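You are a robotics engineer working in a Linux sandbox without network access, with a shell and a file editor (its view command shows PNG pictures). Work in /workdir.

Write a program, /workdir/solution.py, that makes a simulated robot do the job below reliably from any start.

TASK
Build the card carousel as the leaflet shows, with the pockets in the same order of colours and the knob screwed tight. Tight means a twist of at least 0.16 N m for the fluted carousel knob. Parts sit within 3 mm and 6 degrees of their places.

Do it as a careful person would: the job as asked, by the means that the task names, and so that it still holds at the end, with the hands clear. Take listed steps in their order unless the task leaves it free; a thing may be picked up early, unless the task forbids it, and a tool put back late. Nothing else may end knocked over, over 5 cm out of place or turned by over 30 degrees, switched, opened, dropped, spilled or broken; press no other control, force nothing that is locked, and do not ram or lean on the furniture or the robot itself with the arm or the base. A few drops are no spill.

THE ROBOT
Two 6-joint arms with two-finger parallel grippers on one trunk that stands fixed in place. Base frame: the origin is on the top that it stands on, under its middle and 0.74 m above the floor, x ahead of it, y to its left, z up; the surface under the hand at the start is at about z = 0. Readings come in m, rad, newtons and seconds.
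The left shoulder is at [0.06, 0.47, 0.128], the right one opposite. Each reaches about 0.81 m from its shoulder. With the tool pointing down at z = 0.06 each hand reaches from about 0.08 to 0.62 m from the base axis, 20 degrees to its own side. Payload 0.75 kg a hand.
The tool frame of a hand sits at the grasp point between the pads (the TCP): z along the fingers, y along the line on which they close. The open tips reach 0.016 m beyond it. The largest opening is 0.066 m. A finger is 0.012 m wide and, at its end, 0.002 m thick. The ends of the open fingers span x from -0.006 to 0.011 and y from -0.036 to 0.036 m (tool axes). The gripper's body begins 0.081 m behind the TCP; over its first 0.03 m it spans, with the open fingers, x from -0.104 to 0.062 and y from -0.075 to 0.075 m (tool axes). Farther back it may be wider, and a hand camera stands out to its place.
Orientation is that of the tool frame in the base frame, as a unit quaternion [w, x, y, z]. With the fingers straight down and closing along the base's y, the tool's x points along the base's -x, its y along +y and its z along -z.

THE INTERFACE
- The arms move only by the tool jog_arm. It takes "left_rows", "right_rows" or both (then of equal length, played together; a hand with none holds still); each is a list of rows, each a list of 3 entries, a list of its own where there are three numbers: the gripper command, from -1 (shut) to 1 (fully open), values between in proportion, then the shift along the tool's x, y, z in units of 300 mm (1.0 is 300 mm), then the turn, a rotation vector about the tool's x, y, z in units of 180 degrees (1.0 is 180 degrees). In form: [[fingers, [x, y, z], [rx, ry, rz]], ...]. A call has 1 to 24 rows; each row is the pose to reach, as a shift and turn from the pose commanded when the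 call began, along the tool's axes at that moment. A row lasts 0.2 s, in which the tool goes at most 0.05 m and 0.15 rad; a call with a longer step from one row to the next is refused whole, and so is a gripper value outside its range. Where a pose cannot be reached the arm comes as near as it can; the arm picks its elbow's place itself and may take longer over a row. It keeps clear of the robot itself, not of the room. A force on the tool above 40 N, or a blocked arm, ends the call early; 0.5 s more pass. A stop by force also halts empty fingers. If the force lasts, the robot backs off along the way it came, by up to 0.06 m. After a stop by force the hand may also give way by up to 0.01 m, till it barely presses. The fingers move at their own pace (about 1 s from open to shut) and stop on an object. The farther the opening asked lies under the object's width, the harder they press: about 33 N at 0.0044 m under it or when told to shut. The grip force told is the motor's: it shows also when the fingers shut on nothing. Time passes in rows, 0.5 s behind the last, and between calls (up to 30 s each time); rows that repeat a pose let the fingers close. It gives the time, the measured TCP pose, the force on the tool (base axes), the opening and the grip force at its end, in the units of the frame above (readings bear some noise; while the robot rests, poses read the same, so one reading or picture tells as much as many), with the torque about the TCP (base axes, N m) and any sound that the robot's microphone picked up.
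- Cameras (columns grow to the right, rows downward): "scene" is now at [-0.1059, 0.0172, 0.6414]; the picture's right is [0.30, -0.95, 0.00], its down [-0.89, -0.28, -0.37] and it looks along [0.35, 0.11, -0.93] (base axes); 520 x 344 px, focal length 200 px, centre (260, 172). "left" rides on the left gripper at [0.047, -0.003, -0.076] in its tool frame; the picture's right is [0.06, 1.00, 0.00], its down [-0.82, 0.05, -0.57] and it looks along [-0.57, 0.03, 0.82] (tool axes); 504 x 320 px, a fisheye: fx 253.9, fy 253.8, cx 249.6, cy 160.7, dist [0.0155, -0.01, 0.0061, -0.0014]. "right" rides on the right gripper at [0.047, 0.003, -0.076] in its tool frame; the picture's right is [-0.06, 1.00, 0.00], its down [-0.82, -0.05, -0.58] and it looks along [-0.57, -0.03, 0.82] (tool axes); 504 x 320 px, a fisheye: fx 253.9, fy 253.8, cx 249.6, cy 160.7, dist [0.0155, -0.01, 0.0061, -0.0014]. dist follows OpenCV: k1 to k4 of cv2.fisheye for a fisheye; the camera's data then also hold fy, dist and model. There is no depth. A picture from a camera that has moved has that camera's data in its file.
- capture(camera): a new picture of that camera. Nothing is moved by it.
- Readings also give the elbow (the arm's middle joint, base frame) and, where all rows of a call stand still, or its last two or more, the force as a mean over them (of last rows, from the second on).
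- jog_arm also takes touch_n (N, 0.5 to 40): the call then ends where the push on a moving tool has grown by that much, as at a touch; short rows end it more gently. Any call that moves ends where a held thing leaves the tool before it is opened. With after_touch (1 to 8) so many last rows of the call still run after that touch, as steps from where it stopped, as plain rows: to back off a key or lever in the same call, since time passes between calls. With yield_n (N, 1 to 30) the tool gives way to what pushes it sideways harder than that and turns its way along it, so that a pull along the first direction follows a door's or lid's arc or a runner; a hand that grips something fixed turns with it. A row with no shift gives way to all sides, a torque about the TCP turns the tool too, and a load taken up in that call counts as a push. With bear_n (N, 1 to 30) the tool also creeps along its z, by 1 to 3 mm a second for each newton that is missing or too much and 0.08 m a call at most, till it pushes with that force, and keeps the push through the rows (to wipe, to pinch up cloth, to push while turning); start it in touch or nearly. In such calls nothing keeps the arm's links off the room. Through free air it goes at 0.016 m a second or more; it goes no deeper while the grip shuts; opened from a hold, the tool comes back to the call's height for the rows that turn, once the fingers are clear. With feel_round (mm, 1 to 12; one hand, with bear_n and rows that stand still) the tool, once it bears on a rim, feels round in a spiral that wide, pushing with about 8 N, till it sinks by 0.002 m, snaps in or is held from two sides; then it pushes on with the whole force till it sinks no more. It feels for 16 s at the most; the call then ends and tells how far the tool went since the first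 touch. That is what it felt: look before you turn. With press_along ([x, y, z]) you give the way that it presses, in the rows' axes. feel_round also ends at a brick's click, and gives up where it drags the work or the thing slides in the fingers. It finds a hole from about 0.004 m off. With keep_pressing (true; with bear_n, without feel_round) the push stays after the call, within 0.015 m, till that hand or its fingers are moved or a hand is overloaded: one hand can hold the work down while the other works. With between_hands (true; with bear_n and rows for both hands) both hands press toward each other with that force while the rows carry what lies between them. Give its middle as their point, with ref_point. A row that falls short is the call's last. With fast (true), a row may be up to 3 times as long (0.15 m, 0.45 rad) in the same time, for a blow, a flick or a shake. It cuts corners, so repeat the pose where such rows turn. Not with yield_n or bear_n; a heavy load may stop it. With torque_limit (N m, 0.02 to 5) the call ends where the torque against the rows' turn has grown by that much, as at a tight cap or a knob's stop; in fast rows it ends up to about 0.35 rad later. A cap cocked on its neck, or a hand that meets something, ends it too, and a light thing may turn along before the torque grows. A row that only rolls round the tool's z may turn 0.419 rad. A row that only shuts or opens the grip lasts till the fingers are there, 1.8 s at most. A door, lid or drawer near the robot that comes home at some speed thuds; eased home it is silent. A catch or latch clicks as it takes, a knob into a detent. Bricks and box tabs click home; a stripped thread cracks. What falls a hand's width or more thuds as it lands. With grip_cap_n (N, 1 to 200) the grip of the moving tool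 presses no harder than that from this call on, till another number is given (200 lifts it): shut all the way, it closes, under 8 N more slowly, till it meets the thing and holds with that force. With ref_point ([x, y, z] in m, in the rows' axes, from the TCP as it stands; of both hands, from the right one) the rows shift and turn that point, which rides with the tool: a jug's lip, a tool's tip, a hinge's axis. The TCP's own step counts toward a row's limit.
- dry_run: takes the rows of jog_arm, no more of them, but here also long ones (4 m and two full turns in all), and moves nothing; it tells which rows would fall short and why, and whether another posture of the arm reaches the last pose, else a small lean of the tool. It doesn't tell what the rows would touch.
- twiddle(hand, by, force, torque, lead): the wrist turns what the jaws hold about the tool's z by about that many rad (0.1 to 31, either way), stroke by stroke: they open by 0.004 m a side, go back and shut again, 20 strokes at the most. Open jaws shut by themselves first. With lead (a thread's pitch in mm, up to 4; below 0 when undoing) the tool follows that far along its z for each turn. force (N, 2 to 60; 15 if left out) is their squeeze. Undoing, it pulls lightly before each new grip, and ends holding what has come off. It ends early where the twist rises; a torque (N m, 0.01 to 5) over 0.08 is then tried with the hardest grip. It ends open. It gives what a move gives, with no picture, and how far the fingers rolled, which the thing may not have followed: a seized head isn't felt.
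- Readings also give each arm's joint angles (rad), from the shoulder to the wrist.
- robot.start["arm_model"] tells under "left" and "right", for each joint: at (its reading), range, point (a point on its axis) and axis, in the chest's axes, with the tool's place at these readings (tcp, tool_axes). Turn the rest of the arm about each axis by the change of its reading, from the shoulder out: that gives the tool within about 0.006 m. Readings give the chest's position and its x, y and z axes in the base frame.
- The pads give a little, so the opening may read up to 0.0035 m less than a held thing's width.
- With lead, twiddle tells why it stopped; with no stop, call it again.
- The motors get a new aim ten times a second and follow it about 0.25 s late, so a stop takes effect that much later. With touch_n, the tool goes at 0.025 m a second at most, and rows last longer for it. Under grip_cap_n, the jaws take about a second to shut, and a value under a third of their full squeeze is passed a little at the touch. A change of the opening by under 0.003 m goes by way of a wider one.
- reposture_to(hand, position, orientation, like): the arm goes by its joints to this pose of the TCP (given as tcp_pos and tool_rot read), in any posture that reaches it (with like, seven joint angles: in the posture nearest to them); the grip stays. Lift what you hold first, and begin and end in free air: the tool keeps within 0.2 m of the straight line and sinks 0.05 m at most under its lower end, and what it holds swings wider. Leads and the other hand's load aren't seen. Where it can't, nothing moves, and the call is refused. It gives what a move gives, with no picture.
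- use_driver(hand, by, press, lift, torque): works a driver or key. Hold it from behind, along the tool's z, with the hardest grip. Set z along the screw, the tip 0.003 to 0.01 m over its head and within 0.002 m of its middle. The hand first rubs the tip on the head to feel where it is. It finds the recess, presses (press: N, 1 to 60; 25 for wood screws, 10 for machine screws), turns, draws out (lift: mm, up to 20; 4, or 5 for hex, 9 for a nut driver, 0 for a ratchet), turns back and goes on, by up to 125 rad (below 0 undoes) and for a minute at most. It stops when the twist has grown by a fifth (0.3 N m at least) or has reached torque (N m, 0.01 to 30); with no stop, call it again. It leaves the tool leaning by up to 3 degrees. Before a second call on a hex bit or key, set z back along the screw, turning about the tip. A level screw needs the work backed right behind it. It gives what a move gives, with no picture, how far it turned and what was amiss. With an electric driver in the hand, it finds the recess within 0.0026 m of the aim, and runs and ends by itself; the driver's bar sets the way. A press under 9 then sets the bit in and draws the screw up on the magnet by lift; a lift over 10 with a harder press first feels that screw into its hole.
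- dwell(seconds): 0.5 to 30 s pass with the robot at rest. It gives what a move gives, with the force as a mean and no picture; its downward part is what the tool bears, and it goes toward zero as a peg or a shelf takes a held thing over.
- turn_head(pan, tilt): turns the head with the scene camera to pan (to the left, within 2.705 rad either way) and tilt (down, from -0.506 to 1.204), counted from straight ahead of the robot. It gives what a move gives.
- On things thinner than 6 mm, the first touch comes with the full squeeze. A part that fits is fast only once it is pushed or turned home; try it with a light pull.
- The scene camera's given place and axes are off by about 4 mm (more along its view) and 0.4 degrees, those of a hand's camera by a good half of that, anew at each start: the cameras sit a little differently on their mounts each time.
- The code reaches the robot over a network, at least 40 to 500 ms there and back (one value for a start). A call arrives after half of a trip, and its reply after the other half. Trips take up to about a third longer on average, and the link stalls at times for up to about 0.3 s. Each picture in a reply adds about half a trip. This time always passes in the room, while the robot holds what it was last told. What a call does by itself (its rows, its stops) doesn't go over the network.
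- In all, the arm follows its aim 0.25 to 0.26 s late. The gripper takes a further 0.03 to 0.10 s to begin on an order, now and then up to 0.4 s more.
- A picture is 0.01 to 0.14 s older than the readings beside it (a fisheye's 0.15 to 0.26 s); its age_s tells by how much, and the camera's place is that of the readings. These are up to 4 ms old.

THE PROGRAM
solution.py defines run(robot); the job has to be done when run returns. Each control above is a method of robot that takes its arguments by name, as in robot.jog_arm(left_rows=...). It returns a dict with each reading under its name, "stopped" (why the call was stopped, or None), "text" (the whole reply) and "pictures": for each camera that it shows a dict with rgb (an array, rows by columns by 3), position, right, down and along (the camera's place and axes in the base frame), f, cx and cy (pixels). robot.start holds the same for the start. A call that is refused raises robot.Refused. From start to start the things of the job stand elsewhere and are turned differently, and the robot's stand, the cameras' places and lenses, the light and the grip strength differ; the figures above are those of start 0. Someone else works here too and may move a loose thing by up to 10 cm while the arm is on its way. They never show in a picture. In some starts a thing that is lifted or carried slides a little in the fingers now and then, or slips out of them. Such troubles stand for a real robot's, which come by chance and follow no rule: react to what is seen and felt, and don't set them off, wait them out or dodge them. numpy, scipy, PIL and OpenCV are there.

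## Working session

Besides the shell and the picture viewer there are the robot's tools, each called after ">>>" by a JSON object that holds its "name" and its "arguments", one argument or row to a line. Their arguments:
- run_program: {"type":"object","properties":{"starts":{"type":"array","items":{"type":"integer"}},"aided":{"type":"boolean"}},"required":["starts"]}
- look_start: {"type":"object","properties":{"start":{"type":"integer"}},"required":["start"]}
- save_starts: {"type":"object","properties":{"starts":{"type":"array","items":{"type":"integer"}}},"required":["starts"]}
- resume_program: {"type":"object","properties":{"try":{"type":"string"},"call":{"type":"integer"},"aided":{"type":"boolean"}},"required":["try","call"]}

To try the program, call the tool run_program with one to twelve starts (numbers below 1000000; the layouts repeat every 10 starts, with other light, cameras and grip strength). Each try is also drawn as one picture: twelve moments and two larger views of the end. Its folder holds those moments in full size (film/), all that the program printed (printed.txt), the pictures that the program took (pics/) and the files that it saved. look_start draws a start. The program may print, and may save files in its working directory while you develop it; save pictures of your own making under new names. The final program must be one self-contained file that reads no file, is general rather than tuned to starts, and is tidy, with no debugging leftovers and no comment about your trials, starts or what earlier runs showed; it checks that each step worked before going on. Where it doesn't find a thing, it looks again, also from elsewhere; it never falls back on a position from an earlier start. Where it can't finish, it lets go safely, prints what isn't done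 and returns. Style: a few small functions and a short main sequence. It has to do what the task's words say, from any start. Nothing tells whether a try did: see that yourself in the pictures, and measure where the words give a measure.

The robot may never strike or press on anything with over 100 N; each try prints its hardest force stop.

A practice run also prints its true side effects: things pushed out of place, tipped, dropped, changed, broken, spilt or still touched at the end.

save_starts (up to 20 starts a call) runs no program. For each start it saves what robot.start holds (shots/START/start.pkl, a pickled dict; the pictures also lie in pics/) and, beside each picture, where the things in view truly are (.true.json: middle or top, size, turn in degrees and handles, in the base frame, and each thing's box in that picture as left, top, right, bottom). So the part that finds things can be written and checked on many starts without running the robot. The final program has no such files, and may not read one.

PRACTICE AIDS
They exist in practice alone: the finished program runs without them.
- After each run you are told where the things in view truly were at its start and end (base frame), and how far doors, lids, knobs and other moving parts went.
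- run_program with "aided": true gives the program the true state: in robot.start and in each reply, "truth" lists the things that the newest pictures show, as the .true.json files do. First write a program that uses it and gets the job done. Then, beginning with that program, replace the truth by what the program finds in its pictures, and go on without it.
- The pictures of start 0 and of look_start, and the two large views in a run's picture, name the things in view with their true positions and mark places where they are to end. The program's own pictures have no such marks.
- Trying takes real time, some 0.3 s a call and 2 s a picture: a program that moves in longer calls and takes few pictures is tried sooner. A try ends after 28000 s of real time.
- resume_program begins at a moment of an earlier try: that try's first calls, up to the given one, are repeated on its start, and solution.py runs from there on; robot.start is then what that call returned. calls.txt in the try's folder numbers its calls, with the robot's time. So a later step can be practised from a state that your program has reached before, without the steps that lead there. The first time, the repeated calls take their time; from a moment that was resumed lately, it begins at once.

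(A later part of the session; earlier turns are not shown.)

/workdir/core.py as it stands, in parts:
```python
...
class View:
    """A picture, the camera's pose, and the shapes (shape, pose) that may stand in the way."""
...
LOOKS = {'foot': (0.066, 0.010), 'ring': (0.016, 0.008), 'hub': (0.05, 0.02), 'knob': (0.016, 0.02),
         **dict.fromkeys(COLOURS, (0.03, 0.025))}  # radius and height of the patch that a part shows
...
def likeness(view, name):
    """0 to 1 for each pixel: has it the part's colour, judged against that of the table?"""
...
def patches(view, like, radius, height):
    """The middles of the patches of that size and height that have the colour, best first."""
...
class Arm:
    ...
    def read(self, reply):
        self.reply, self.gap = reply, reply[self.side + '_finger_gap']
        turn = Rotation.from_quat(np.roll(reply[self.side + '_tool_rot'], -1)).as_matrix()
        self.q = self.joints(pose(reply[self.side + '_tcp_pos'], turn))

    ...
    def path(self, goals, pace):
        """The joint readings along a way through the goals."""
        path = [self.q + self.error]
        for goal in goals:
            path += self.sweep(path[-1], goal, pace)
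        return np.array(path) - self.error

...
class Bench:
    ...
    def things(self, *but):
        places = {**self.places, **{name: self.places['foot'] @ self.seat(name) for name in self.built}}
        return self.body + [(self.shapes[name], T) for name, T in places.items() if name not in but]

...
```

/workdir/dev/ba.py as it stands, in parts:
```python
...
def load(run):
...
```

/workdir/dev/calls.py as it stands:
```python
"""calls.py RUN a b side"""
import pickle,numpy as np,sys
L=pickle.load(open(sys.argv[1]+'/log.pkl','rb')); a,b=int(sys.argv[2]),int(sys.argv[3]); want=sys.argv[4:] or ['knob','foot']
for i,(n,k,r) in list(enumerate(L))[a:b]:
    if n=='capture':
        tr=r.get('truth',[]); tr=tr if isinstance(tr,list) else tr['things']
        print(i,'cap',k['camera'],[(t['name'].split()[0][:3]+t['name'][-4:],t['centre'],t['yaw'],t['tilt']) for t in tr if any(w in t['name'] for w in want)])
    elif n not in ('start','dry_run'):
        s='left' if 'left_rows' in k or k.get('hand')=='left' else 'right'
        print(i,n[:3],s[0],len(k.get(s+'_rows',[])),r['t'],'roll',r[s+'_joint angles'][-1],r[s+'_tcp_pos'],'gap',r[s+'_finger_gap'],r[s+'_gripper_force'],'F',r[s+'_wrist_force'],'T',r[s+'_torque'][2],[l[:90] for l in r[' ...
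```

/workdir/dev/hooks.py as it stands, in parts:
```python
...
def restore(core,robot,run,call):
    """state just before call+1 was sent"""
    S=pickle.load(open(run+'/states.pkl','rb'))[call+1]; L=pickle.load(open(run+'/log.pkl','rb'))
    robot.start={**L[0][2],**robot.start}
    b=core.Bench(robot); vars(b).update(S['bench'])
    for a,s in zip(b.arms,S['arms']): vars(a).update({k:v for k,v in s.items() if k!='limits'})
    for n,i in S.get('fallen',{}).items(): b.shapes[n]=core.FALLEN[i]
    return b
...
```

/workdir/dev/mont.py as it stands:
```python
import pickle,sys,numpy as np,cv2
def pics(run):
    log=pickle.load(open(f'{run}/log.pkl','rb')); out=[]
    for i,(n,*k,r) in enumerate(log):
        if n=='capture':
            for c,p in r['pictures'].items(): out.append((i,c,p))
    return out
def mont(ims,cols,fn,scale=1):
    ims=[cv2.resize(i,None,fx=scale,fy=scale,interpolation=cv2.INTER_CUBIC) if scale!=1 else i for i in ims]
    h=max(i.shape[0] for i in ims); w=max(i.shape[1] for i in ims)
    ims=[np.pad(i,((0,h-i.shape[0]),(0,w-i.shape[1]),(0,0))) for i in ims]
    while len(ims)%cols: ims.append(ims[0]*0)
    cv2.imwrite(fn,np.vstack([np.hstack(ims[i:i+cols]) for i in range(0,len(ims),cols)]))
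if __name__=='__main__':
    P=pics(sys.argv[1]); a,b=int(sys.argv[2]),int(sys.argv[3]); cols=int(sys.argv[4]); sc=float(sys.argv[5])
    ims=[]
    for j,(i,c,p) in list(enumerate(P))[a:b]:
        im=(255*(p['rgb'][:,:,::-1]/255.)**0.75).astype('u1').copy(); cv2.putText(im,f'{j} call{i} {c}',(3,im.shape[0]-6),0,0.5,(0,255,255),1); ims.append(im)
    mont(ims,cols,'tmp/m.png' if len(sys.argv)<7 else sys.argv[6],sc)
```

>>> {"name": "run_program", "arguments": {
  "starts": [110,111,112,113,114,115,116,117,118,119,120,122]
}}

```text
start 110: the program ran to its end; ended at 909 s after 428 calls; force stops 0; side effects: none; picture: runs/048_start110/film.png
truly, at the start (base frame, m): carousel foot middle [0.239, -0.035, 0.057], turned -19.0 degrees; white thrust ring middle [0.168, -0.173, 0.004], turned 40.0 degrees; grey carousel hub middle [0.053, 0.266, 0.035], turned 79.0 degrees; red card pocket middle [0.066, -0.099, 0.025], turned 84.0 degrees; yellow card pocket middle [0.196, 0.356, 0.025], turned -125.0 degrees; blue card pocket middle [0.204, 0.102, 0.025], turned 163.0 degrees; green card pocket middle [0.17, -0.274, 0.025], turned 120.0 degrees; fluted carousel knob middle [0.048, -0.229, 0.014], turned 28.0 degrees; leaflet middle [0.46, 0.045, 0.133], turned -87.0 degrees
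truly, at the end (base frame, m): carousel foot middle [0.183, -0.018, 0.057], turned -25.0 degrees; white thrust ring middle [0.183, -0.018, 0.026], turned 17.0 degrees; grey carousel hub middle [0.183, -0.018, 0.066], turned 36.0 degrees; red card pocket middle [0.218, -0.066, 0.064], turned 37.0 degrees; yellow card pocket middle [0.231, 0.017, 0.064], turned 127.0 degrees; blue card pocket middle [0.148, 0.03, 0.064], turned -144.0 degrees; green card pocket middle [0.136, -0.054, 0.064], turned -53.0 degrees; fluted carousel knob middle [0.183, -0.018, 0.115], turned 7.0 degrees
The carousel is built and its knob is tight.

start 111: the program ran to its end; ended at 789 s after 435 calls; force stops 0; side effects: none; picture: runs/048_start111/film.png
truly, at the start (base frame, m): carousel foot middle [0.122, 0.093, 0.057], turned 92.0 degrees; white thrust ring middle [0.157, 0.222, 0.004], turned -164.0 degrees; grey carousel hub middle [0.214, -0.126, 0.035], turned 9.0 degrees; red card pocket middle [0.247, 0.214, 0.025], turned -101.0 degrees; yellow card pocket middle [0.242, -0.281, 0.025], turned 43.0 degrees; blue card pocket middle [0.06, -0.167, 0.025], turned 40.0 degrees; green card pocket middle [0.196, 0.341, 0.025], turned 168.0 degrees; fluted carousel knob middle [0.095, 0.223, 0.014], turned 138.0 degrees
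truly, at the end (base frame, m): carousel foot middle [0.181, 0.01, 0.057], turned 87.0 degrees; white thrust ring middle [0.181, 0.01, 0.026], turned 172.0 degrees; grey carousel hub middle [0.181, 0.01, 0.066], turned 45.0 degrees; red card pocket middle [0.138, 0.052, 0.064], turned -133.0 degrees; yellow card pocket middle [0.139, -0.031, 0.064], turned -45.0 degrees; blue card pocket middle [0.223, -0.032, 0.064], turned 44.0 degrees; green card pocket middle [0.223, 0.053, 0.064], turned 134.0 degrees; fluted carousel knob middle [0.181, 0.01, 0.115], turned 139.0 degrees
The carousel is built and its knob is tight.

start 112: the program ran to its end; ended at 847 s after 507 calls; force stops 0; side effects: none; picture: runs/048_start112/film.png
truly, at the start (base frame, m): carousel foot middle [0.164, -0.053, 0.057], turned -43.0 degrees; white thrust ring middle [0.29, -0.251, 0.004], turned -36.0 degrees; grey carousel hub middle [0.063, 0.257, 0.035], turned 176.0 degrees; red card pocket middle [0.078, -0.238, 0.025], turned 122.0 degrees; yellow card pocket middle [0.261, 0.379, 0.025], turned 161.0 degrees; blue card pocket middle [0.151, 0.124, 0.025], turned 130.0 degrees; green card pocket middle [0.134, -0.345, 0.025], turned -165.0 degrees; fluted carousel knob middle [-0.017, -0.253, 0.014], turned 155.0 degrees; leaflet middle [0.48, -0.005, 0.133], turned -99.0 degrees
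truly, at the end (base frame, m): carousel foot middle [0.238, -0.011, 0.057], turned -53.0 degrees; white thrust ring middle [0.238, -0.011, 0.026], turned -78.0 degrees; grey carousel hub middle [0.238, -0.011, 0.066], turned 123.0 degrees; red card pocket middle [0.271, -0.061, 0.064], turned 33.0 degrees; yellow card pocket middle [0.288, 0.021, 0.064], turned 122.0 degrees; blue card pocket middle [0.206, 0.038, 0.064], turned -147.0 degrees; green card pocket middle [0.188, -0.043, 0.064], turned -57.0 degrees; fluted carousel knob middle [0.238, -0.011, 0.115], turned -14.0 degrees
TROUBLE 16 the foot is not where it was
The carousel is built and its knob is tight.

start 113: the program ran to its end; ended at 1189 s after 439 calls; force stops 0; side effects: none; picture: runs/048_start113/film.png
truly, at the start (base frame, m): carousel foot middle [0.186, 0.058, 0.057], turned -10.0 degrees; white thrust ring middle [0.204, -0.337, 0.004], turned -40.0 degrees; grey carousel hub middle [0.064, 0.304, 0.035], turned -61.0 degrees; red card pocket middle [0.202, -0.136, 0.025], turned 105.0 degrees; yellow card pocket middle [0.191, 0.298, 0.025], turned -92.0 degrees; blue card pocket middle [0.348, 0.278, 0.025], turned -90.0 degrees; green card pocket middle [0.057, -0.328, 0.025], turned -167.0 degrees; fluted carousel knob middle [0.05, -0.117, 0.014], turned -1.0 degrees
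truly, at the end (base frame, m): carousel foot middle [0.172, 0.011, 0.057], turned -9.0 degrees; white thrust ring middle [0.144, -0.074, 0.015], turned -104.0 degrees; grey carousel hub middle [0.064, 0.304, 0.035], turned -61.0 degrees; red card pocket middle [0.202, -0.136, 0.025], turned 105.0 degrees; yellow card pocket middle [0.191, 0.298, 0.025], turned -92.0 degrees; blue card pocket middle [0.348, 0.278, 0.025], turned -90.0 degrees; green card pocket middle [0.057, -0.328, 0.025], turned -167.0 degrees; fluted carousel knob middle [0.045, -0.176, 0.014], turned -151.0 degrees
TROUBLE 41 the ring is not where it was
TROUBLE 116 the right arm fell short: stopped in row 14 (right hand): the held thing left the tool; the commanded pose is now the measured one
TROUBLE 169 the ring is not to be found
TROUBLE 209 the ring is not to be found
TROUBLE 310 the ring is not to be found
TROUBLE 325 the ring is not where it was
TROUBLE 382 the ring is not to be found
TROUBLE 438 the ring is not to be found
Not done: ring, hub, green, blue, yellow, red, knob.

start 114: the program ran to its end; ended at 1046 s after 510 calls; force stops 0; side effects: none; picture: runs/048_start114/film.png
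truly, at the start (base frame, m): carousel foot middle [0.145, -0.052, 0.057], turned 87.0 degrees; white thrust ring middle [0.314, 0.082, 0.004], turned -176.0 degrees; grey carousel hub middle [0.111, 0.271, 0.035], turned 161.0 degrees; red card pocket middle [0.308, -0.099, 0.025], turned -103.0 degrees; yellow card pocket middle [0.211, 0.089, 0.025], turned 25.0 degrees; blue card pocket middle [0.36, 0.321, 0.025], turned -72.0 degrees; green card pocket middle [0.097, -0.25, 0.025], turned -97.0 degrees; fluted carousel knob middle [0.009, -0.302, 0.014], turned -68.0 degrees; leaflet middle [0.487, -0.009, 0.133], turned -101.0 degrees
truly, at the end (base frame, m): carousel foot middle [0.176, -0.028, 0.057], turned 79.0 degrees; white thrust ring middle [0.176, -0.029, 0.026], turned -151.0 degrees; grey carousel hub middle [0.176, -0.029, 0.066], turned 131.0 degrees; red card pocket middle [0.214, -0.074, 0.064], turned 41.0 degrees; yellow card pocket middle [0.22, 0.01, 0.064], turned 131.0 degrees; blue card pocket middle [0.137, 0.017, 0.064], turned -142.0 degrees; green card pocket middle [0.13, -0.067, 0.064], turned -50.0 degrees; fluted carousel knob middle [0.176, -0.028, 0.115], turned -99.0 degrees
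TROUBLE 268 the yellow is not where it was
The carousel is built and its knob is tight.

start 115: the program ran to its end; ended at 936 s after 463 calls; force stops 0; side effects: none; picture: runs/048_start115/film.png
truly, at the start (base frame, m): carousel foot middle [0.21, 0.004, 0.057], turned -179.0 degrees; white thrust ring middle [0.242, -0.209, 0.004], turned 31.0 degrees; grey carousel hub middle [0.006, 0.154, 0.035], turned 143.0 degrees; red card pocket middle [0.098, -0.263, 0.025], turned -155.0 degrees; yellow card pocket middle [0.232, 0.374, 0.025], turned -24.0 degrees; blue card pocket middle [0.176, 0.174, 0.025], turned -107.0 degrees; green card pocket middle [0.155, -0.139, 0.025], turned 146.0 degrees; fluted carousel knob middle [0.036, -0.096, 0.014], turned -9.0 degrees
truly, at the end (base frame, m): carousel foot middle [0.21, 0.003, 0.057], turned 171.0 degrees; white thrust ring middle [0.211, 0.004, 0.026], turned -2.0 degrees; grey carousel hub middle [0.211, 0.002, 0.066], turned -151.0 degrees; red card pocket middle [0.24, -0.05, 0.064], turned 30.0 degrees; yellow card pocket middle [0.262, 0.032, 0.064], turned 121.0 degrees; blue card pocket middle [0.181, 0.054, 0.064], turned -150.0 degrees; green card pocket middle [0.159, -0.027, 0.064], turned -60.0 degrees; fluted carousel knob middle [0.21, 0.003, 0.115], turned 10.0 degrees; leaflet middle [0.429, -0.102, 0.133], turned -89.0 degrees
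TROUBLE 63 the hub is not where it was
TROUBLE 92 the left arm fell short: stopped in row 9 (left hand): the held thing left the tool; the commanded pose is now the measured one
The carousel is built and its knob is tight.

start 116: the program ran to its end; ended at 855 s after 508 calls; force stops 0; side effects: none; picture: runs/048_start116/film.png
truly, at the start (base frame, m): carousel foot middle [0.129, 0.009, 0.057], turned -87.0 degrees; white thrust ring middle [-0.011, -0.168, 0.004], turned -157.0 degrees; grey carousel hub middle [0.032, 0.243, 0.035], turned 37.0 degrees; red card pocket middle [0.138, -0.152, 0.025], turned -77.0 degrees; yellow card pocket middle [0.315, 0.365, 0.025], turned 93.0 degrees; blue card pocket middle [0.203, 0.296, 0.025], turned 91.0 degrees; green card pocket middle [0.212, -0.28, 0.025], turned 149.0 degrees; fluted carousel knob middle [0.028, -0.26, 0.014], turned 39.0 degrees; leaflet middle [0.407, 0.011, 0.133], turned -83.0 degrees
truly, at the end (base frame, m): carousel foot middle [0.17, 0.012, 0.057], turned -112.0 degrees; white thrust ring middle [0.17, 0.013, 0.026], turned 41.0 degrees; grey carousel hub middle [0.169, 0.013, 0.066], turned 19.0 degrees; red card pocket middle [0.189, -0.044, 0.064], turned 20.0 degrees; yellow card pocket middle [0.225, 0.032, 0.064], turned 109.0 degrees; blue card pocket middle [0.151, 0.069, 0.064], turned -163.0 degrees; green card pocket middle [0.113, -0.007, 0.064], turned -71.0 degrees; fluted carousel knob middle [0.17, 0.012, 0.115], turned -16.0 degrees
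TROUBLE 44 the ring is not where it was
The carousel is built and its knob is tight.

start 117: the program ran to its end; ended at 736 s after 450 calls; force stops 0; side effects: none; picture: runs/048_start117/film.png
truly, at the start (base frame, m): carousel foot middle [0.193, -0.016, 0.057], turned -26.0 degrees; white thrust ring middle [0.08, -0.296, 0.004], turned -155.0 degrees; grey carousel hub middle [0.072, 0.272, 0.035], turned 53.0 degrees; red card pocket middle [0.029, -0.132, 0.025], turned -29.0 degrees; yellow card pocket middle [0.261, 0.291, 0.025], turned -34.0 degrees; blue card pocket middle [0.267, 0.174, 0.025], turned -60.0 degrees; green card pocket middle [0.262, -0.344, 0.025], turned -168.0 degrees; fluted carousel knob middle [0.188, -0.204, 0.014], turned 7.0 degrees; leaflet middle [0.446, -0.046, 0.133], turned -95.0 degrees
truly, at the end (base frame, m): carousel foot middle [0.197, -0.012, 0.057], turned -39.0 degrees; white thrust ring middle [0.196, -0.012, 0.026], turned -169.0 degrees; grey carousel hub middle [0.196, -0.012, 0.066], turned 35.0 degrees; red card pocket middle [0.23, -0.061, 0.064], turned 35.0 degrees; yellow card pocket middle [0.245, 0.022, 0.064], turned 125.0 degrees; blue card pocket middle [0.162, 0.036, 0.064], turned -145.0 degrees; green card pocket middle [0.148, -0.046, 0.064], turned -54.0 degrees; fluted carousel knob middle [0.197, -0.012, 0.115], turned 17.0 degrees
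The carousel is built and its knob is tight.

start 118: the program ran to its end; ended at 730 s after 441 calls; force stops 0; side effects: none; picture: runs/048_start118/film.png
truly, at the start (base frame, m): carousel foot middle [0.15, -0.042, 0.057], turned 70.0 degrees; white thrust ring middle [-0.056, 0.24, 0.004], turned 49.0 degrees; grey carousel hub middle [0.216, -0.272, 0.035], turned -15.0 degrees; red card pocket middle [0.205, 0.177, 0.025], turned -170.0 degrees; yellow card pocket middle [0.076, -0.315, 0.025], turned -106.0 degrees; blue card pocket middle [-0.006, -0.24, 0.025], turned -80.0 degrees; green card pocket middle [0.278, 0.325, 0.025], turned 94.0 degrees; fluted carousel knob middle [0.011, 0.162, 0.014], turned -154.0 degrees
truly, at the end (base frame, m): carousel foot middle [0.175, -0.018, 0.057], turned 47.0 degrees; white thrust ring middle [0.176, -0.018, 0.026], turned 57.0 degrees; grey carousel hub middle [0.175, -0.019, 0.066], turned 22.0 degrees; red card pocket middle [0.153, 0.037, 0.064], turned -159.0 degrees; yellow card pocket middle [0.119, -0.041, 0.064], turned -68.0 degrees; blue card pocket middle [0.197, -0.074, 0.064], turned 22.0 degrees; green card pocket middle [0.23, 0.003, 0.064], turned 111.0 degrees; fluted carousel knob middle [0.175, -0.018, 0.115], turned 169.0 degrees
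The carousel is built and its knob is tight.

start 119: the program ran to its end; ended at 866 s after 506 calls; force stops 0; side effects: none; picture: runs/048_start119/film.png
truly, at the start (base frame, m): carousel foot middle [0.106, -0.137, 0.057], turned 173.0 degrees; white thrust ring middle [0.178, -0.342, 0.004], turned -123.0 degrees; grey carousel hub middle [0.203, 0.11, 0.035], turned 54.0 degrees; red card pocket middle [0.25, -0.256, 0.025], turned -18.0 degrees; yellow card pocket middle [0.284, 0.291, 0.025], turned -6.0 degrees; blue card pocket middle [0.252, -0.112, 0.025], turned 168.0 degrees; green card pocket middle [0.056, -0.291, 0.025], turned 90.0 degrees; fluted carousel knob middle [-0.016, -0.178, 0.014], turned -38.0 degrees; leaflet middle [0.454, -0.096, 0.133], turned -94.0 degrees
truly, at the end (base frame, m): carousel foot middle [0.222, -0.019, 0.057], turned 169.0 degrees; white thrust ring middle [0.222, -0.019, 0.026], turned -134.0 degrees; grey carousel hub middle [0.221, -0.02, 0.066], turned 36.0 degrees; red card pocket middle [0.27, 0.015, 0.064], turned 127.0 degrees; yellow card pocket middle [0.186, 0.028, 0.064], turned -144.0 degrees; blue card pocket middle [0.174, -0.055, 0.064], turned -54.0 degrees; green card pocket middle [0.256, -0.068, 0.064], turned 36.0 degrees; fluted carousel knob middle [0.222, -0.019, 0.115], turned -73.0 degrees; leaflet middle [0.454, -0.096, 0.133], turned -94.0 degrees
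TROUBLE 77 the right arm fell short: out of reach
The carousel is built and its knob is tight.

start 120: the program ran to its end; ended at 1224 s after 664 calls; force stops 0; side effects: none; picture: runs/048_start120/film.png
truly, at the start (base frame, m): carousel foot middle [0.239, -0.035, 0.057], turned -19.0 degrees; white thrust ring middle [0.168, -0.173, 0.004], turned 40.0 degrees; grey carousel hub middle [0.053, 0.266, 0.035], turned 79.0 degrees; red card pocket middle [0.066, -0.099, 0.025], turned 84.0 degrees; yellow card pocket middle [0.196, 0.356, 0.025], turned -125.0 degrees; blue card pocket middle [0.204, 0.102, 0.025], turned 163.0 degrees; green card pocket middle [0.17, -0.274, 0.025], turned 120.0 degrees; fluted carousel knob middle [0.048, -0.229, 0.014], turned 28.0 degrees; leaflet middle [0.46, 0.045, 0.133], turned -87.0 degrees
truly, at the end (base frame, m): carousel foot middle [0.185, -0.057, 0.057], turned -44.0 degrees; white thrust ring middle [0.186, -0.057, 0.026], turned 26.0 degrees; grey carousel hub middle [0.185, -0.057, 0.066], turned 93.0 degrees; red card pocket middle [0.188, -0.117, 0.064], turned 4.0 degrees; yellow card pocket middle [0.244, -0.054, 0.064], turned 93.0 degrees; blue card pocket middle [0.182, 0.003, 0.064], turned -177.0 degrees; green card pocket middle [0.126, -0.061, 0.064], turned -86.0 degrees; fluted carousel knob middle [0.185, -0.057, 0.115], turned 34.0 degrees
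TROUBLE 108 the left arm cannot reach [ 0.2 -0.1  0.2]
TROUBLE 151 the left arm cannot reach [ 0.2 -0.1  0.2]
TROUBLE 194 the left arm cannot reach [ 0.2 -0.1  0.2]
TROUBLE 236 the left arm cannot reach [ 0.2 -0.1  0.2]
The carousel is built and its knob is tight.

start 122: the program ran to its end; ended at 881 s after 515 calls; force stops 0; side effects: none; picture: runs/048_start122/film.png
truly, at the start (base frame, m): carousel foot middle [0.164, -0.053, 0.057], turned -43.0 degrees; white thrust ring middle [0.29, -0.251, 0.004], turned -36.0 degrees; grey carousel hub middle [0.063, 0.257, 0.035], turned 176.0 degrees; red card pocket middle [0.078, -0.238, 0.025], turned 122.0 degrees; yellow card pocket middle [0.261, 0.379, 0.025], turned 161.0 degrees; blue card pocket middle [0.151, 0.124, 0.025], turned 130.0 degrees; green card pocket middle [0.134, -0.345, 0.025], turned -165.0 degrees; fluted carousel knob middle [-0.017, -0.253, 0.014], turned 155.0 degrees; leaflet middle [0.48, -0.005, 0.133], turned -99.0 degrees
truly, at the end (base frame, m): carousel foot middle [0.225, -0.005, 0.057], turned -86.0 degrees; white thrust ring middle [0.225, -0.005, 0.026], turned -82.0 degrees; grey carousel hub middle [0.225, -0.004, 0.066], turned 88.0 degrees; red card pocket middle [0.224, -0.063, 0.064], turned -2.0 degrees; yellow card pocket middle [0.285, -0.005, 0.064], turned 89.0 degrees; blue card pocket middle [0.227, 0.055, 0.064], turned 178.0 degrees; green card pocket middle [0.165, -0.002, 0.064], turned -92.0 degrees; fluted carousel knob middle [0.225, -0.005, 0.115], turned 84.0 degrees
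TROUBLE 14 the foot is not where it was
The carousel is built and its knob is tight.
```

```bash
cd /workdir; grep -v "lag\|post\|hold" runs/048_start113/notes.txt | awk '/^find/{n=$2;next} /^  part/{if(n=="ring" && $NF>0.12)print; next} {print}' | cut -c1-120 | sed -n 1,75p; python - <<'P'
import pickle
L=pickle.load(open('runs/048_start113/log.pkl','rb'))
print([(i,k['camera'][0]) for i,(n,k,r) in enumerate(L) if n=='capture' and i>100])
P
```

```text
  part 0 [ 204.9 -328.6   -0. ] 0.89 0.57
foot [183.7  62.7] [170.  15.] [127.6  10.1] {'red': 8}
gap 0.0095 [ 0.2 -0.2  0.   1.4 -1.9  0.6]
  part 0 [ 204.9 -328.5   -0. ] 0.9 0.57
foot [169.6  16. ] [169.6  16. ] [9.9 9.9] {'red': 9}
== ring 28
TROUBLE 41 the ring is not where it was
  part 0 [ 187.7 -424.7   -0. ] 0.94 0.61
  part 0 [ 195.9 -436.8    0.6] 0.92 0.62
  part 90 [ 193.2 -434.4   -3.5] 0.68 0.54
foot [169.6  16. ] [169.6  16. ] [9.9 9.9] {'red': 9}
== ring 50
gap 0.0309 [ 0.3  0.2  0.  -1.4 -3.8 -4.4]
  part 0 [ 191.9 -310.4   -0. ] 0.89 0.56
gap 0.0306 [-0.2  0.4  0.1  1.8 -1.6  0. ]
TROUBLE 116 the right arm fell short: stopped in row 14 (right hand): the held thing left the tool; the commanded pose i
  part 0 [-100.2   60.6    0. ] 0.51 0.18
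  part 90 [-101.7  340.6   -0. ] 0.47 0.16
  part 90 [329.7  18.   -0. ] 0.79 0.2
  part 90 [-136.1  187.1    0.2] 0.4 0.13
  part 0 [-147.2  -79.6   -0.2] 0.5 0.16
  part 90 [-131.3  -72.3    0.1] 0.67 0.22
  part 90 [-138.8  -62.2    0.1] 0.67 0.29
  part 0 [-127.5  173.6    0.1] 0.44 0.21
  part 90 [-125.9  177.7   -0.1] 0.52 0.21
  part 90 [-118.9   41.6    0.1] 0.59 0.19
  part 0 [-128.2  -33.3    0.3] 0.44 0.18
  part 90 [-111.7  -23.4    0.2] 0.7 0.13
  part 90 [326.3 136.7  -0.1] 0.66 0.16
  part 90 [ 541.4 -231.4    0.3] 0.68 0.25
  part 90 [ 358.4 -276.    -0.1] 0.96 0.51
  part 90 [-119.2 -119.1   -0.1] 0.51 0.22
TROUBLE 169 the ring is not to be found
  part 0 [-99.9  61.1   0. ] 0.4 0.15
  part 0 [ 347.  -251.9   -0. ] 0.74 0.23
  part 90 [-99.2 329.1  -0. ] 0.56 0.14
  part 90 [329.9  16.4  -0. ] 0.74 0.18
  part 90 [-140.2  -33.3    0.5] 0.62 0.17
  part 0 [-142.3  -83.8   -0.2] 0.52 0.21
  part 90 [-116.7   40.1   -0. ] 0.59 0.21
  part 0 [-127.3   -9.9   -0.2] 0.56 0.21
  part 90 [-121.8    2.     0.1] 0.64 0.3
  part 90 [321.7 139.9   0.1] 0.76 0.18
  part 90 [ 545.1 -228.9    0.3] 0.63 0.26
  part 0 [-123.  -108.1   -0.1] 0.3 0.14
  part 90 [-117.1 -115.3   -0.2] 0.48 0.25
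TROUBLE 209 the ring is not to be found
  part 0 [-99.4  59.3   0. ] 0.55 0.18
  part 90 [-100.1  328.8   -0. ] 0.68 0.14
  part 90 [329.5  16.5  -0. ] 0.8 0.2
  part 0 [-147.4  -37.4    0.1] 0.59 0.13
  part 90 [-140.6  187.6    0.1] 0.38 0.13
  part 0 [-144.8  -71.4    0.1] 0.54 0.13
  part 90 [-139.9  -66.1    0.1] 0.8 0.33
  part 90 [-94.2 -86.8   0.6] 0.69 0.17
  part 90 [ -94.5 -120.1   -1.7] 0.67 0.19
  part 90 [ -65.8 -198.5   -0.1] 0.8 0.32
  part 90 [-63.7 -76.1   0.3] 0.9 0.49
  part 90 [-165.8  -76.2    0.1] 0.53 0.19
foot [169.6  15.9] [169.6  15.9] [9.9 9.9] {'red': 9}
== ring 243
gap 0.0306 [-0.1 -0.7 -0.8 -3.7 -1.9  2.8]
  part 0 [-100.5   60.3    0. ] 0.46 0.16
  part 90 [329.9  16.3  -0. ] 0.77 0.19
  part 0 [ -77.4 -219.7    0.5] 0.36 0.13
  part 90 [ -67.5 -223.3    0.1] 0.65 0.24
  part 90 [ -62.6 -262.6    0.2] 0.43 0.21
  part 90 [-62.4 -60.4  -0.1] 0.45 0.29
  part 90 [ -62.9 -328.     0.4] 0.53 0.25
  part 90 [ -63.1 -328.     0.4] 0.58 0.28
  part 90 [-138.5  186.9    0.2] 0.5 0.14
  part 90 [-141.9  -58.3   -0. ] 0.6 0.17
  part 0 [-133.7  173.3   -0.1] 0.41 0.14
  part 90 [-117.1   41.8   -0.1] 0.59 0.2
  part 90 [321.8 139.2   0. ] 0.77 0.18
[(103, 'r'), (105, 'r'), (107, 'r'), (112, 'r'), (120, 's'), (125, 'r'), (130, 'r'), (135, 'l'), (138, 'l'), (141, 'l'), (144, 'l'), (149, 'r'), (152, 'r'), (155, 'r'), (160, 'r'), (164, 'r'), (168, 'r'), (171, 's'), (176, 'r'), (180, 'r'), (185, 'l'), (188, 'l'), (191, 'l'), (194, 'l'), (199, 'r'), (202, 'r'), (205, 'r'), (208, 'r'), (211, 's'), (216, 'r'), (220, 'r'), (225, 'l'), (228, 'l'), (231, 'l'), (238, 'r'), (242, 'r'), (252, 'r'), (254, 'r'), (256, 'r'), (271, 's'), (276, 'r'), (281, 'r'), (286, 'l'), (289, 'l'), (292, 'l'), (295, 'l'), (300, 'r'), (303, 'r'), (306, 'r'), (309, 'r'), (312, 's'),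 (317, 'r'), (322, 'r'), (324, 'r'), (328, 's'), (333, 'r'), (337, 'r'), (342, 'l'), (345, 'l'), (348, 'l'), (356, 'r'), (361, 'r'), (367, 'l'), (372, 'r'), (375, 'r'), (378, 'r'), (381, 'r'), (384, 's'), (390, 'r'), (395, 'r'), (400, 'l'), (403, 'l'), (406, 'l'), (413, 'r'), (417, 'r'), (423, 'l'), (428, 'r'), (431, 'r'), (434, 'r'), (437, 'r')]
```

```bash
cd /workdir; python dev/show.py runs/048_start113 c120,130,144,160,164,271 2 1.5 0,0,504,320 x; python dev/calls.py runs/048_start113 108 121 | cut -c1-200
```

```text
97 pictures
108 jog r 4 230.8 roll 0.808 [0.1951, -0.3239, 0.019] gap 0.0496 0.0 F [-2.9, -3.8, -2.2] T -0.01 
109 jog r 4 232.6 roll 0.813 [0.1945, -0.3246, 0.0194] gap 0.0496 0.2 F [3.8, 5.9, -2.0] T 0.07 
110 jog r 3 234.9 roll 0.817 [0.1948, -0.3248, 0.0195] gap 0.0306 19.1 F [1.7, 1.1, 0.9] T -0.05 
111 jog r 5 236.8 roll 0.824 [0.2022, -0.3154, 0.0501] gap 0.0306 18.5 F [0.3, -1.4, -2.0] T 0.02 
112 cap right []
113 jog r 24 243.5 roll 0.126 [0.1318, -0.2313, 0.2114] gap 0.0286 18.6 F [-2.0, -7.5, -4.6] T 0.02 
114 jog r 21 247.1 roll 0.023 [0.1596, -0.0661, 0.2045] gap 0.0082 0.0 F [4.5, 15.7, 4.6] T 0.02 ['heard: thud', 'stopped in row 14 (right hand): the held thing left the tool; the commanded pose is no
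115 rep r 0 248.3 roll 0.023 [0.1587, -0.0675, 0.2049] gap 0.0 25.8 F [-1.1, -8.7, -6.5] T 0.0 
116 jog r 3 250.4 roll 0.023 [0.1587, -0.0672, 0.2053] gap 0.0435 0.0 F [-0.8, -5.2, -2.9] T 0.02 
117 jog r 5 252.4 roll 0.028 [0.1595, -0.0658, 0.2345] gap 0.0435 0.0 F [0.3, -3.4, -4.3] T 0.0 
118 jog r 24 258.1 roll 0.005 [0.3049, -0.4262, 0.2578] gap 0.0435 0.1 F [-8.0, -0.4, -8.0] T -0.01 
119 jog r 7 260.4 roll 0.005 [0.3089, -0.466, 0.261] gap 0.0435 0.0 F [2.3, 0.7, 0.0] T -0.01 
120 cap scene []
```

View /workdir/tmp/m.png

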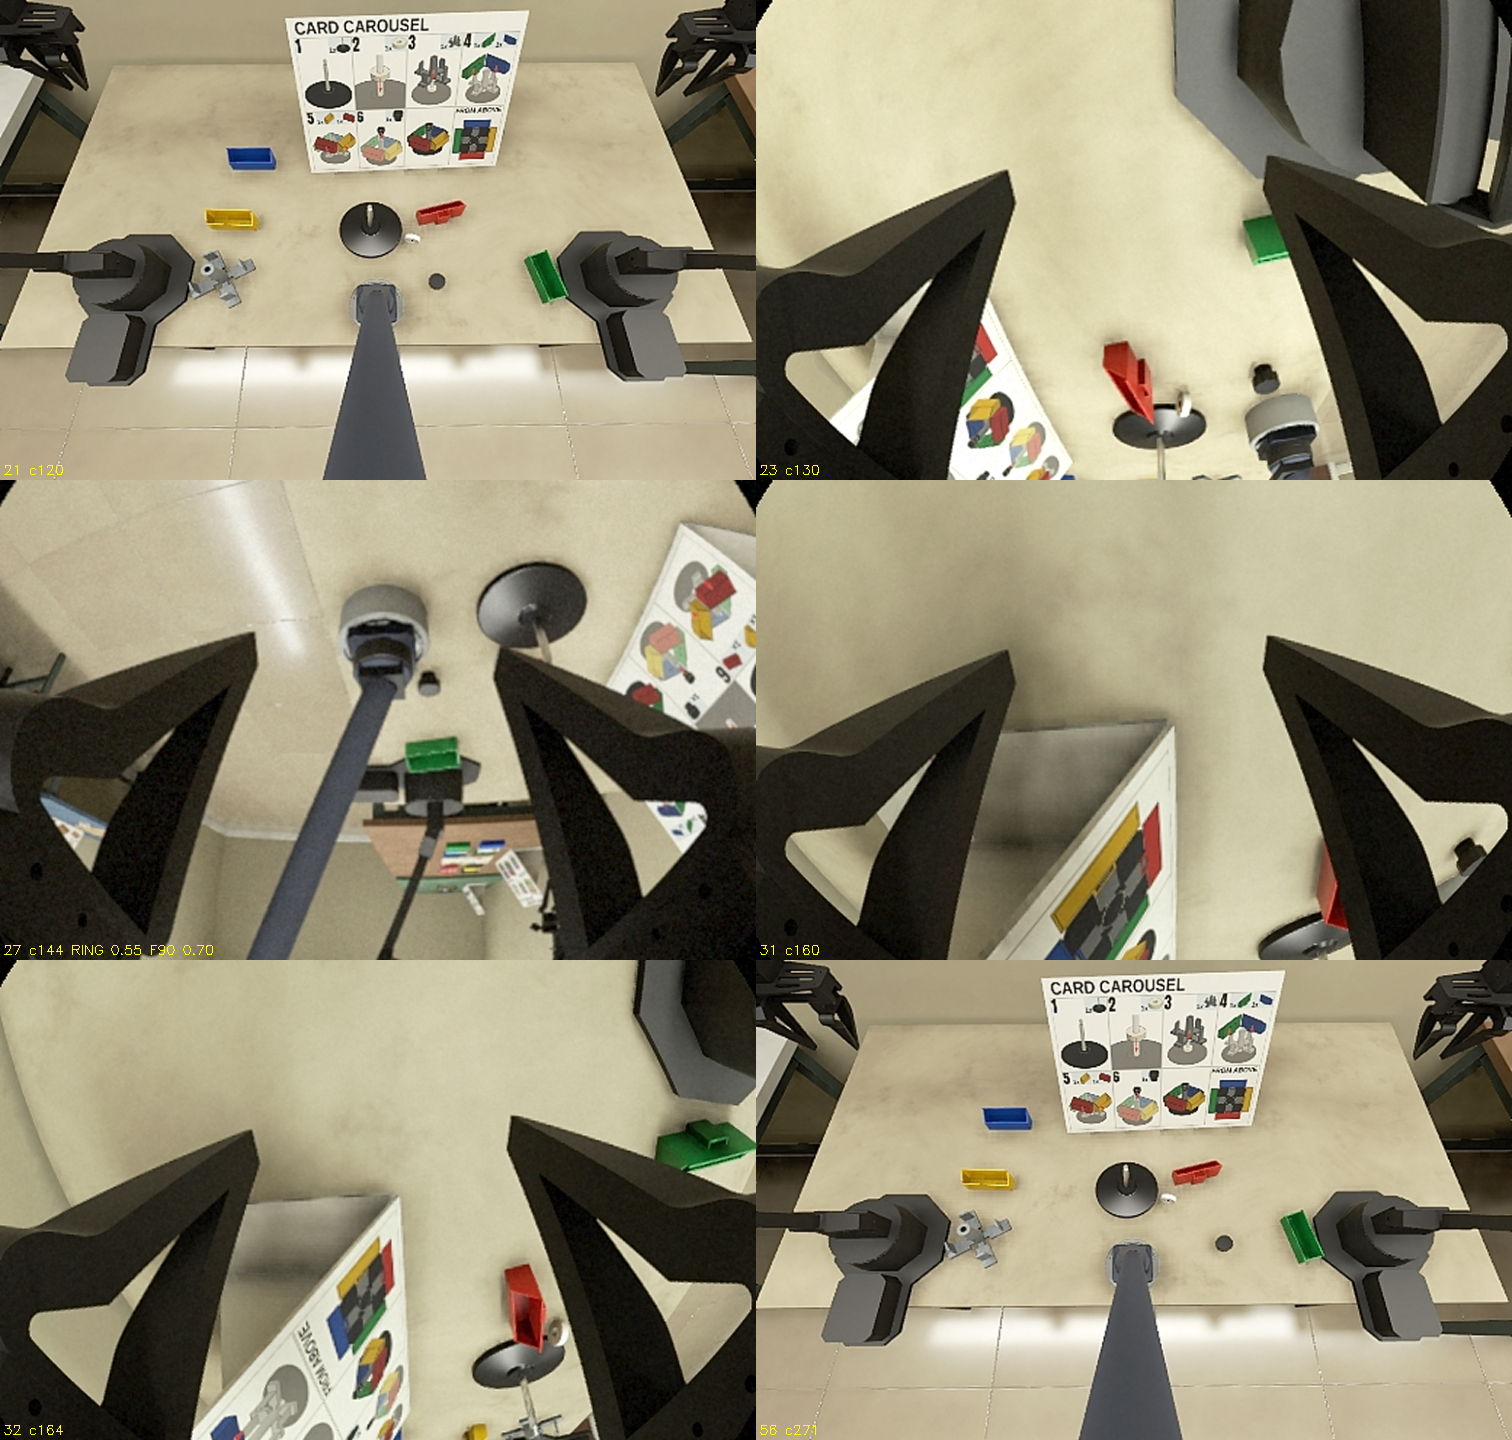

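```bash
cd /workdir; cat > tmp/t_fresh.py <<'P'
import sys,pickle; sys.path[:0]=['.','dev']
import core,hooks; core.note=lambda *a:None
from core import *
np.set_printoptions(precision=0,suppress=True,linewidth=200)
d,c,name=sys.argv[1],int(sys.argv[2]),sys.argv[3]
L=pickle.load(open(d+'/log.pkl','rb'))
class R: start={}
b=hooks.restore(core,R(),d,c)
sc=[i for i,(n,k,r) in enumerate(L) if n=='capture' and k['camera']=='scene']
v0,v=[View(L[i][2]['pictures']['scene']) for i in (sc[0],c)]
v.screens=b.things(name); v0.screens=b.body
like,l0=likeness(v,name),likeness(v0,name)
print('all',patches(v,like,*LOOKS[name])[:,:2]*1e3)
fresh=(like-cv2.dilate(l0,np.ones((3,3)))).clip(0)
print('fresh',patches(v,fresh,*LOOKS[name])[:,:2]*1e3)
cv2.imwrite('tmp/m.png',np.hstack([cv2.resize(x*255,None,fx=1.5,fy=1.5) for x in (like,fresh)]))
P
python tmp/t_fresh.py runs/048_start113 120 ring
python - <<'P'
import glob,re,numpy as np
for d in sorted(glob.glob('/workdir/runs/0[234]*')):
    try: t=open(d+'/notes.txt').read().split('\n')
    except: continue
    if not any(k in d for k in('026_','031_','042_','048_')): continue
    step='';out=[];last=0
    for l in t:
        if l.startswith('=='): step=l.split()[1]
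        if l.startswith('gap'): last=0;k=0
        m=re.match(r'\s+hold ([\d.]+) \[(.*)\]',l)
        if m:
            z=float(m[2].replace('-',' -').replace('e -','e-').split()[2]); k+=1
            if abs(z-last)>2.5: out.append(f'{step}#{k}:{z:.0f}')
            last=z
        if 'left the tool' in l or 'slipped' in l: out.append(step+':OUT')
    if out: print(d[14:],*out)
P
```

```text
all [[-104.   84.]
 [-104.  -84.]
 [-120.  348.]
 [ -96. -264.]
 [ 336. -244.]
 [ 324.   -4.]]
fresh []
026_start17 hub#5:19
026_start22 yellow#2:5 red#2:14
026_start24 green#2:4 yellow#2:6 red#2:4
026_start27 hub#5:-7 red#2:7
026_start28 green#2:8 blue:OUT blue#2:2
031_start31 green#2:10
031_start33 yellow#2:8 red#2:13
031_start34 red#1:3
031_start35 hub#2:3 green#2:3 blue#2:7 yellow:OUT
031_start36 green#2:5 blue#2:7 yellow#2:5
031_start38 blue:OUT
031_start39 blue#1:5 red#2:3
042_start35 hub#2:5 blue#2:3 yellow#2:5
042_start41 blue#2:8 yellow#3:5 red:OUT
042_start42 hub:OUT
042_start48 blue#2:6
042_start49 green#2:4 green#4:10 blue#2:13
042_start54 blue#1:5
042_start57 yellow#2:7 red#1:13
048_start111 yellow#2:4
048_start113 ring:OUT
048_start114 green#2:4 blue#2:6 yellow#1:14
048_start115 hub:OUT hub#3:5 blue#3:4
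048_start117 green#1:7 green#2:12 yellow#2:6
048_start119 yellow#2:6 red#2:4
048_start120 hub#2:6 hub#2:3 yellow#3:4 red#2:5[ WARN:0@1.546] global loadsave.cpp:1063 imwrite_ Unsupported depth image for selected encoder is fallbacked to CV_8U.
```

View /workdir/tmp/m.png

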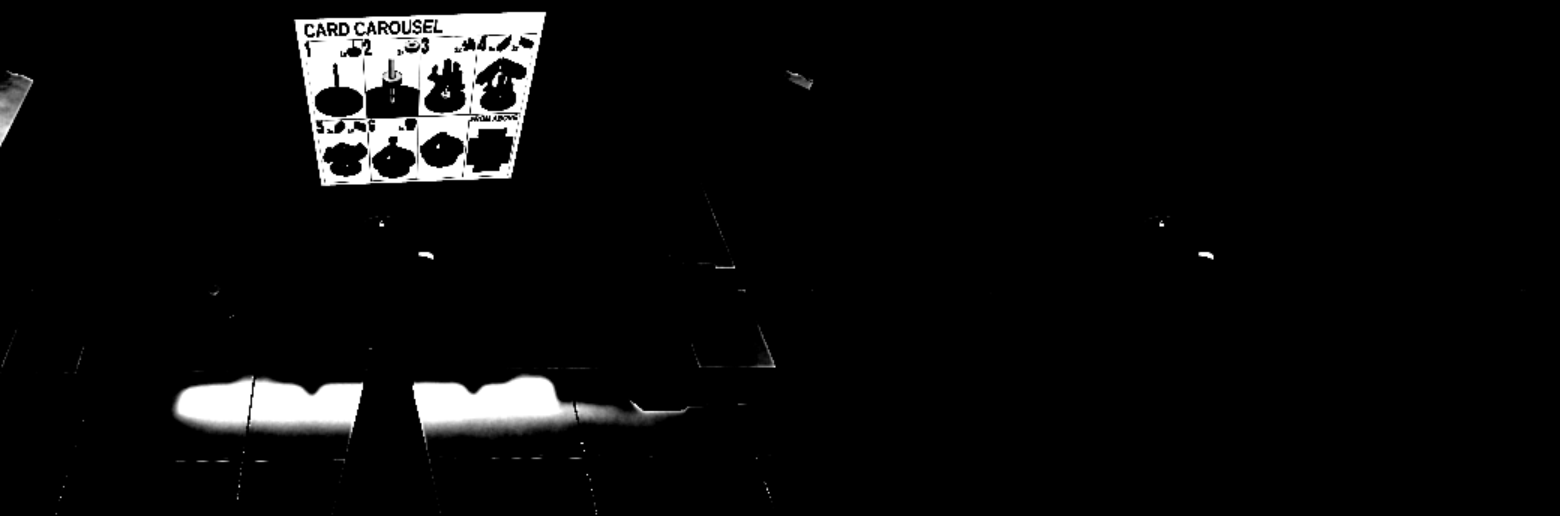

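```bash
cd /workdir; grep -v "lag\|post\|hold\|^find\|  part" runs/048_start120/notes.txt | cut -c1-120 | sed -n 1,32p; python dev/calls.py runs/048_start120 88 112 | cut -c1-130; python - <<'P'
import pickle,numpy as np
np.set_printoptions(precision=3,suppress=True)
S=pickle.load(open('runs/048_start120/states.pkl','rb'))
for c in (60,85,90,107,150,193,235,280): print(c,S[c]['bench']['places']['foot'][:3,3],[a['error'] for a in S[c]['arms']][0])
P
echo; grep -v "lag\|post\|hold\|^find\|  part" runs/048_start119/notes.txt | cut -c1-120 | sed -n 1,12p; python dev/calls.py runs/048_start119 64 78 | cut -c1-230
```

```text
foot [241.8 -32.3] [190. -10.] [79.6 13.4] {'red': 17, 'blue': 8}
gap 0.0096 [-0.4 -0.2 -0.1 -0.5 -0.3 -2.3]
foot [189.7 -10. ] [189.7 -10. ] [13.4 13.4] {'red': 17, 'blue': 8}
== ring 31
gap 0.0307 [-0.6 -0.2 -0.5 -1.3 -1.1 -0.5]
lined up [ 0.6 -0.1  6.6] [ 0.1 -0.3  0. ]
stage [ 0.2 -1.5 -5.8]
left 0.95 [-0.2 -1.1  4.  -0.2 -5.7  0.4]
carousel 6 0.96
== hub 81
gap 0.0235 [-0.2 -0.8  0.1 -2.2  1.2  0.2]
TROUBLE 108 the left arm cannot reach [ 0.2 -0.1  0.2]
carousel 6 0.96
== hub 123
gap 0.0235 [-0.2 -0.4  0.3 -2.3  3.4  0.9]
TROUBLE 151 the left arm cannot reach [ 0.2 -0.1  0.2]
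carousel 6 0.95
== hub 166
gap 0.0235 [-0.2 -0.5  0.1 -1.9  0.1 -0.9]
TROUBLE 194 the left arm cannot reach [ 0.2 -0.1  0.2]
carousel 6 0.96
== hub 209
gap 0.0235 [ 0.   0.5 -0.1  0.5 -2.2 -1.9]
TROUBLE 236 the left arm cannot reach [ 0.2 -0.1  0.2]
carousel 6 0.96
== hub 253
gap 0.0235 [-0.5 -0.3  0.5  1.6 -1.9 -4.8]
lined up [ 0.1 -1.7  5. ] [-0.   0.2  0. ]
lined up [ 0.2  0.1 -1.3] [ 0.6 -0.1 -0. ]
stage [ 0.7 -1.1 -6.1]
left 0.72 [  -0.2   -0.8    1.4    2.3    2.6 -267.9]
carousel 6 0.93
88 cap left []
89 jog l 3 170.9 roll 2.875 [0.2026, -0.0445, 0.188] gap 0.0441 0.0 F [-3.2, 12.3, -8.5] T -0.02 
90 jog l 24 176.5 roll 1.23 [0.0662, 0.1741, 0.2077] gap 0.0441 0.1 F [0.8, -11.9, 4.1] T 0.05 
91 jog l 15 180.1 roll 0.656 [0.0457, 0.2564, 0.1336] gap 0.0441 0.1 F [0.6, -2.4, 0.7] T 0.02 
92 cap left []
93 jog l 5 183.3 roll 0.592 [0.0621, 0.2664, 0.0988] gap 0.0441 0.0 F [0.3, 1.2, -2.5] T -0.02 
94 cap left []
95 jog l 5 185.2 roll 0.597 [0.0619, 0.2674, 0.0665] gap 0.0441 0.1 F [-1.0, -3.1, -0.8] T 0.05 
96 cap left []
97 jog l 4 186.9 roll 0.595 [0.0625, 0.2668, 0.0635] gap 0.0441 0.0 F [-1.2, -4.9, 2.6] T 0.01 
98 jog l 4 188.3 roll 0.595 [0.0626, 0.2685, 0.0624] gap 0.0441 0.1 F [0.1, -1.9, -2.2] T 0.02 
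99 jog l 2 189.3 roll 0.595 [0.063, 0.2683, 0.0625] gap 0.0441 0.0 F [-0.6, 0.6, -2.9] T 0.06 
100 jog l 3 190.9 roll 0.595 [0.063, 0.2681, 0.0627] gap 0.0235 20.1 F [-0.6, 1.6, 0.9] T 0.02 
101 jog l 5 192.5 roll 0.59 [0.064, 0.2548, 0.0922] gap 0.0235 19.6 F [-0.3, -0.4, -2.5] T 0.01 
102 cap left []
103 jog l 24 198.6 roll 1.3 [0.2062, -0.0368, 0.2133] gap 0.0235 19.9 F [-6.4, 24.6, -12.3] T -0.01 
104 jog l 3 199.8 roll 1.3 [0.2063, -0.0368, 0.2133] gap 0.0235 19.7 F [1.0, -3.7, 0.0] T -0.02 
105 cap left []
106 jog l 4 202.1 roll 1.306 [0.2035, -0.0449, 0.1866] gap 0.0235 20.2 F [-3.3, 11.8, -6.4] T -0.02 
107 cap left []
109 jog l 24 208.4 roll -0.379 [0.0847, 0.1618, 0.2069] gap 0.0235 19.9 F [1.5, -11.9, 1.7] T 0.02 
110 jog l 18 212.6 roll -1.035 [0.0599, 0.2502, 0.0901] gap 0.0235 20.0 F [-1.6, -1.1, -1.6] T 0.06 
111 jog l 5 214.3 roll -1.037 [0.0603, 0.2492, 0.0632] gap 0.0235 19.8 F [-0.2, -2.0, 0.0] T 0.02 
60 [ 0.196 -0.06   0.   ] [0. 0. 0. 0. 0. 0.]
85 [ 0.201 -0.06   0.   ] [0. 0. 0. 0. 0. 0.]
90 [ 0.203 -0.062  0.   ] [-0.001  0.001 -0.01  -0.005 -0.018  0.002]
107 [ 0.202 -0.06   0.   ] [-0.001  0.001 -0.01  -0.005 -0.018  0.002]
150 [ 0.199 -0.062  0.   ] [-0.002  0.002 -0.013 -0.012 -0.013 -0.014]
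193 [ 0.199 -0.062  0.   ] [-0.004  0.004 -0.016 -0.01  -0.01  -0.029]
235 [ 0.198 -0.063  0.   ] [-0.006  0.004 -0.015 -0.007 -0.016 -0.04 ]
280 [ 0.2   -0.063  0.   ] [-0.008  0.002 -0.012 -0.005 -0.017 -0.048]

foot [ 100.  -124.2] [215.  -5.] [344.7  39.8] {'blue': -23, 'hub': 16}
gap 0.0333 [ 0.3  0.1 -2.   3.6  0.2 -3.6]
foot [  99.9 -124.2] [215.  -5.] [371.1   5.8] {'hub': 16}
gap 0.0095 [-0.4 -0.6 -1.4 -1.3 -1.2 -1.4]
foot [213.6  -5.9] [213.6  -5.9] [5.9 5.9] {'hub': 16}
== ring 62
TROUBLE 77 the right arm fell short: out of reach
foot [213.6  -5.9] [213.6  -5.9] [5.9 5.9] {'hub': 16}
== ring 86
gap 0.0297 [-0.2  0.1  0.3  0.3 -4.7 -0.1]
lined up [ 0.2 -0.4  5.9] [ 0.4 -1.   0.4]
stage [-0.1 -0.  -7. ]
64 jog r 24 139.3 roll -0.061 [0.1708, -0.123, 0.2131] gap 0.0504 0.0 F [-4.0, -9.4, -5.9] T -0.02 
65 jog r 12 142.3 roll -0.065 [0.2126, -0.0049, 0.1817] gap 0.0504 0.1 F [0.2, 2.8, 1.6] T 0.05 
66 cap right []
67 jog r 5 144.2 roll -0.087 [0.2241, -0.0179, 0.15] gap 0.0504 0.1 F [-0.2, 0.8, -1.9] T 0.0 
68 cap right []
69 jog r 3 145.6 roll -0.086 [0.2241, -0.0179, 0.1502] gap 0.0504 0.1 F [0.6, -0.9, -1.3] T -0.04 
70 jog r 24 151.0 roll 1.492 [0.1986, -0.2226, 0.21] gap 0.0504 0.0 F [4.4, 9.1, 2.2] T -0.03 
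71 jog r 17 154.9 roll 2.025 [0.174, -0.2898, 0.0742] gap 0.0504 0.1 F [1.8, 1.6, -0.4] T 0.05 
72 cap right []
73 jog r 8 157.4 roll 1.838 [0.178, -0.3442, 0.0391] gap 0.0504 0.1 F [1.0, 1.6, 3.0] T -0.01 
74 cap right []
75 jog r 4 158.3 roll 1.838 [0.1788, -0.3435, 0.0382] gap 0.0504 0.1 F [1.0, 2.2, 4.0] T 0.03 ['right hand out of reach, approached as far as the arm can: row 1 (row 1: the arm would mee']
76 rep r 0 159.1 roll 1.836 [0.1789, -0.3437, 0.0382] gap 0.0504 0.1 F [-1.8, -0.2, 0.6] T -0.03 
77 jog r 24 164.5 roll 1.033 [0.2893, -0.3549, 0.2351] gap 0.0504 0.2 F [-1.4, 0.7, -5.0] T -0.02 
```

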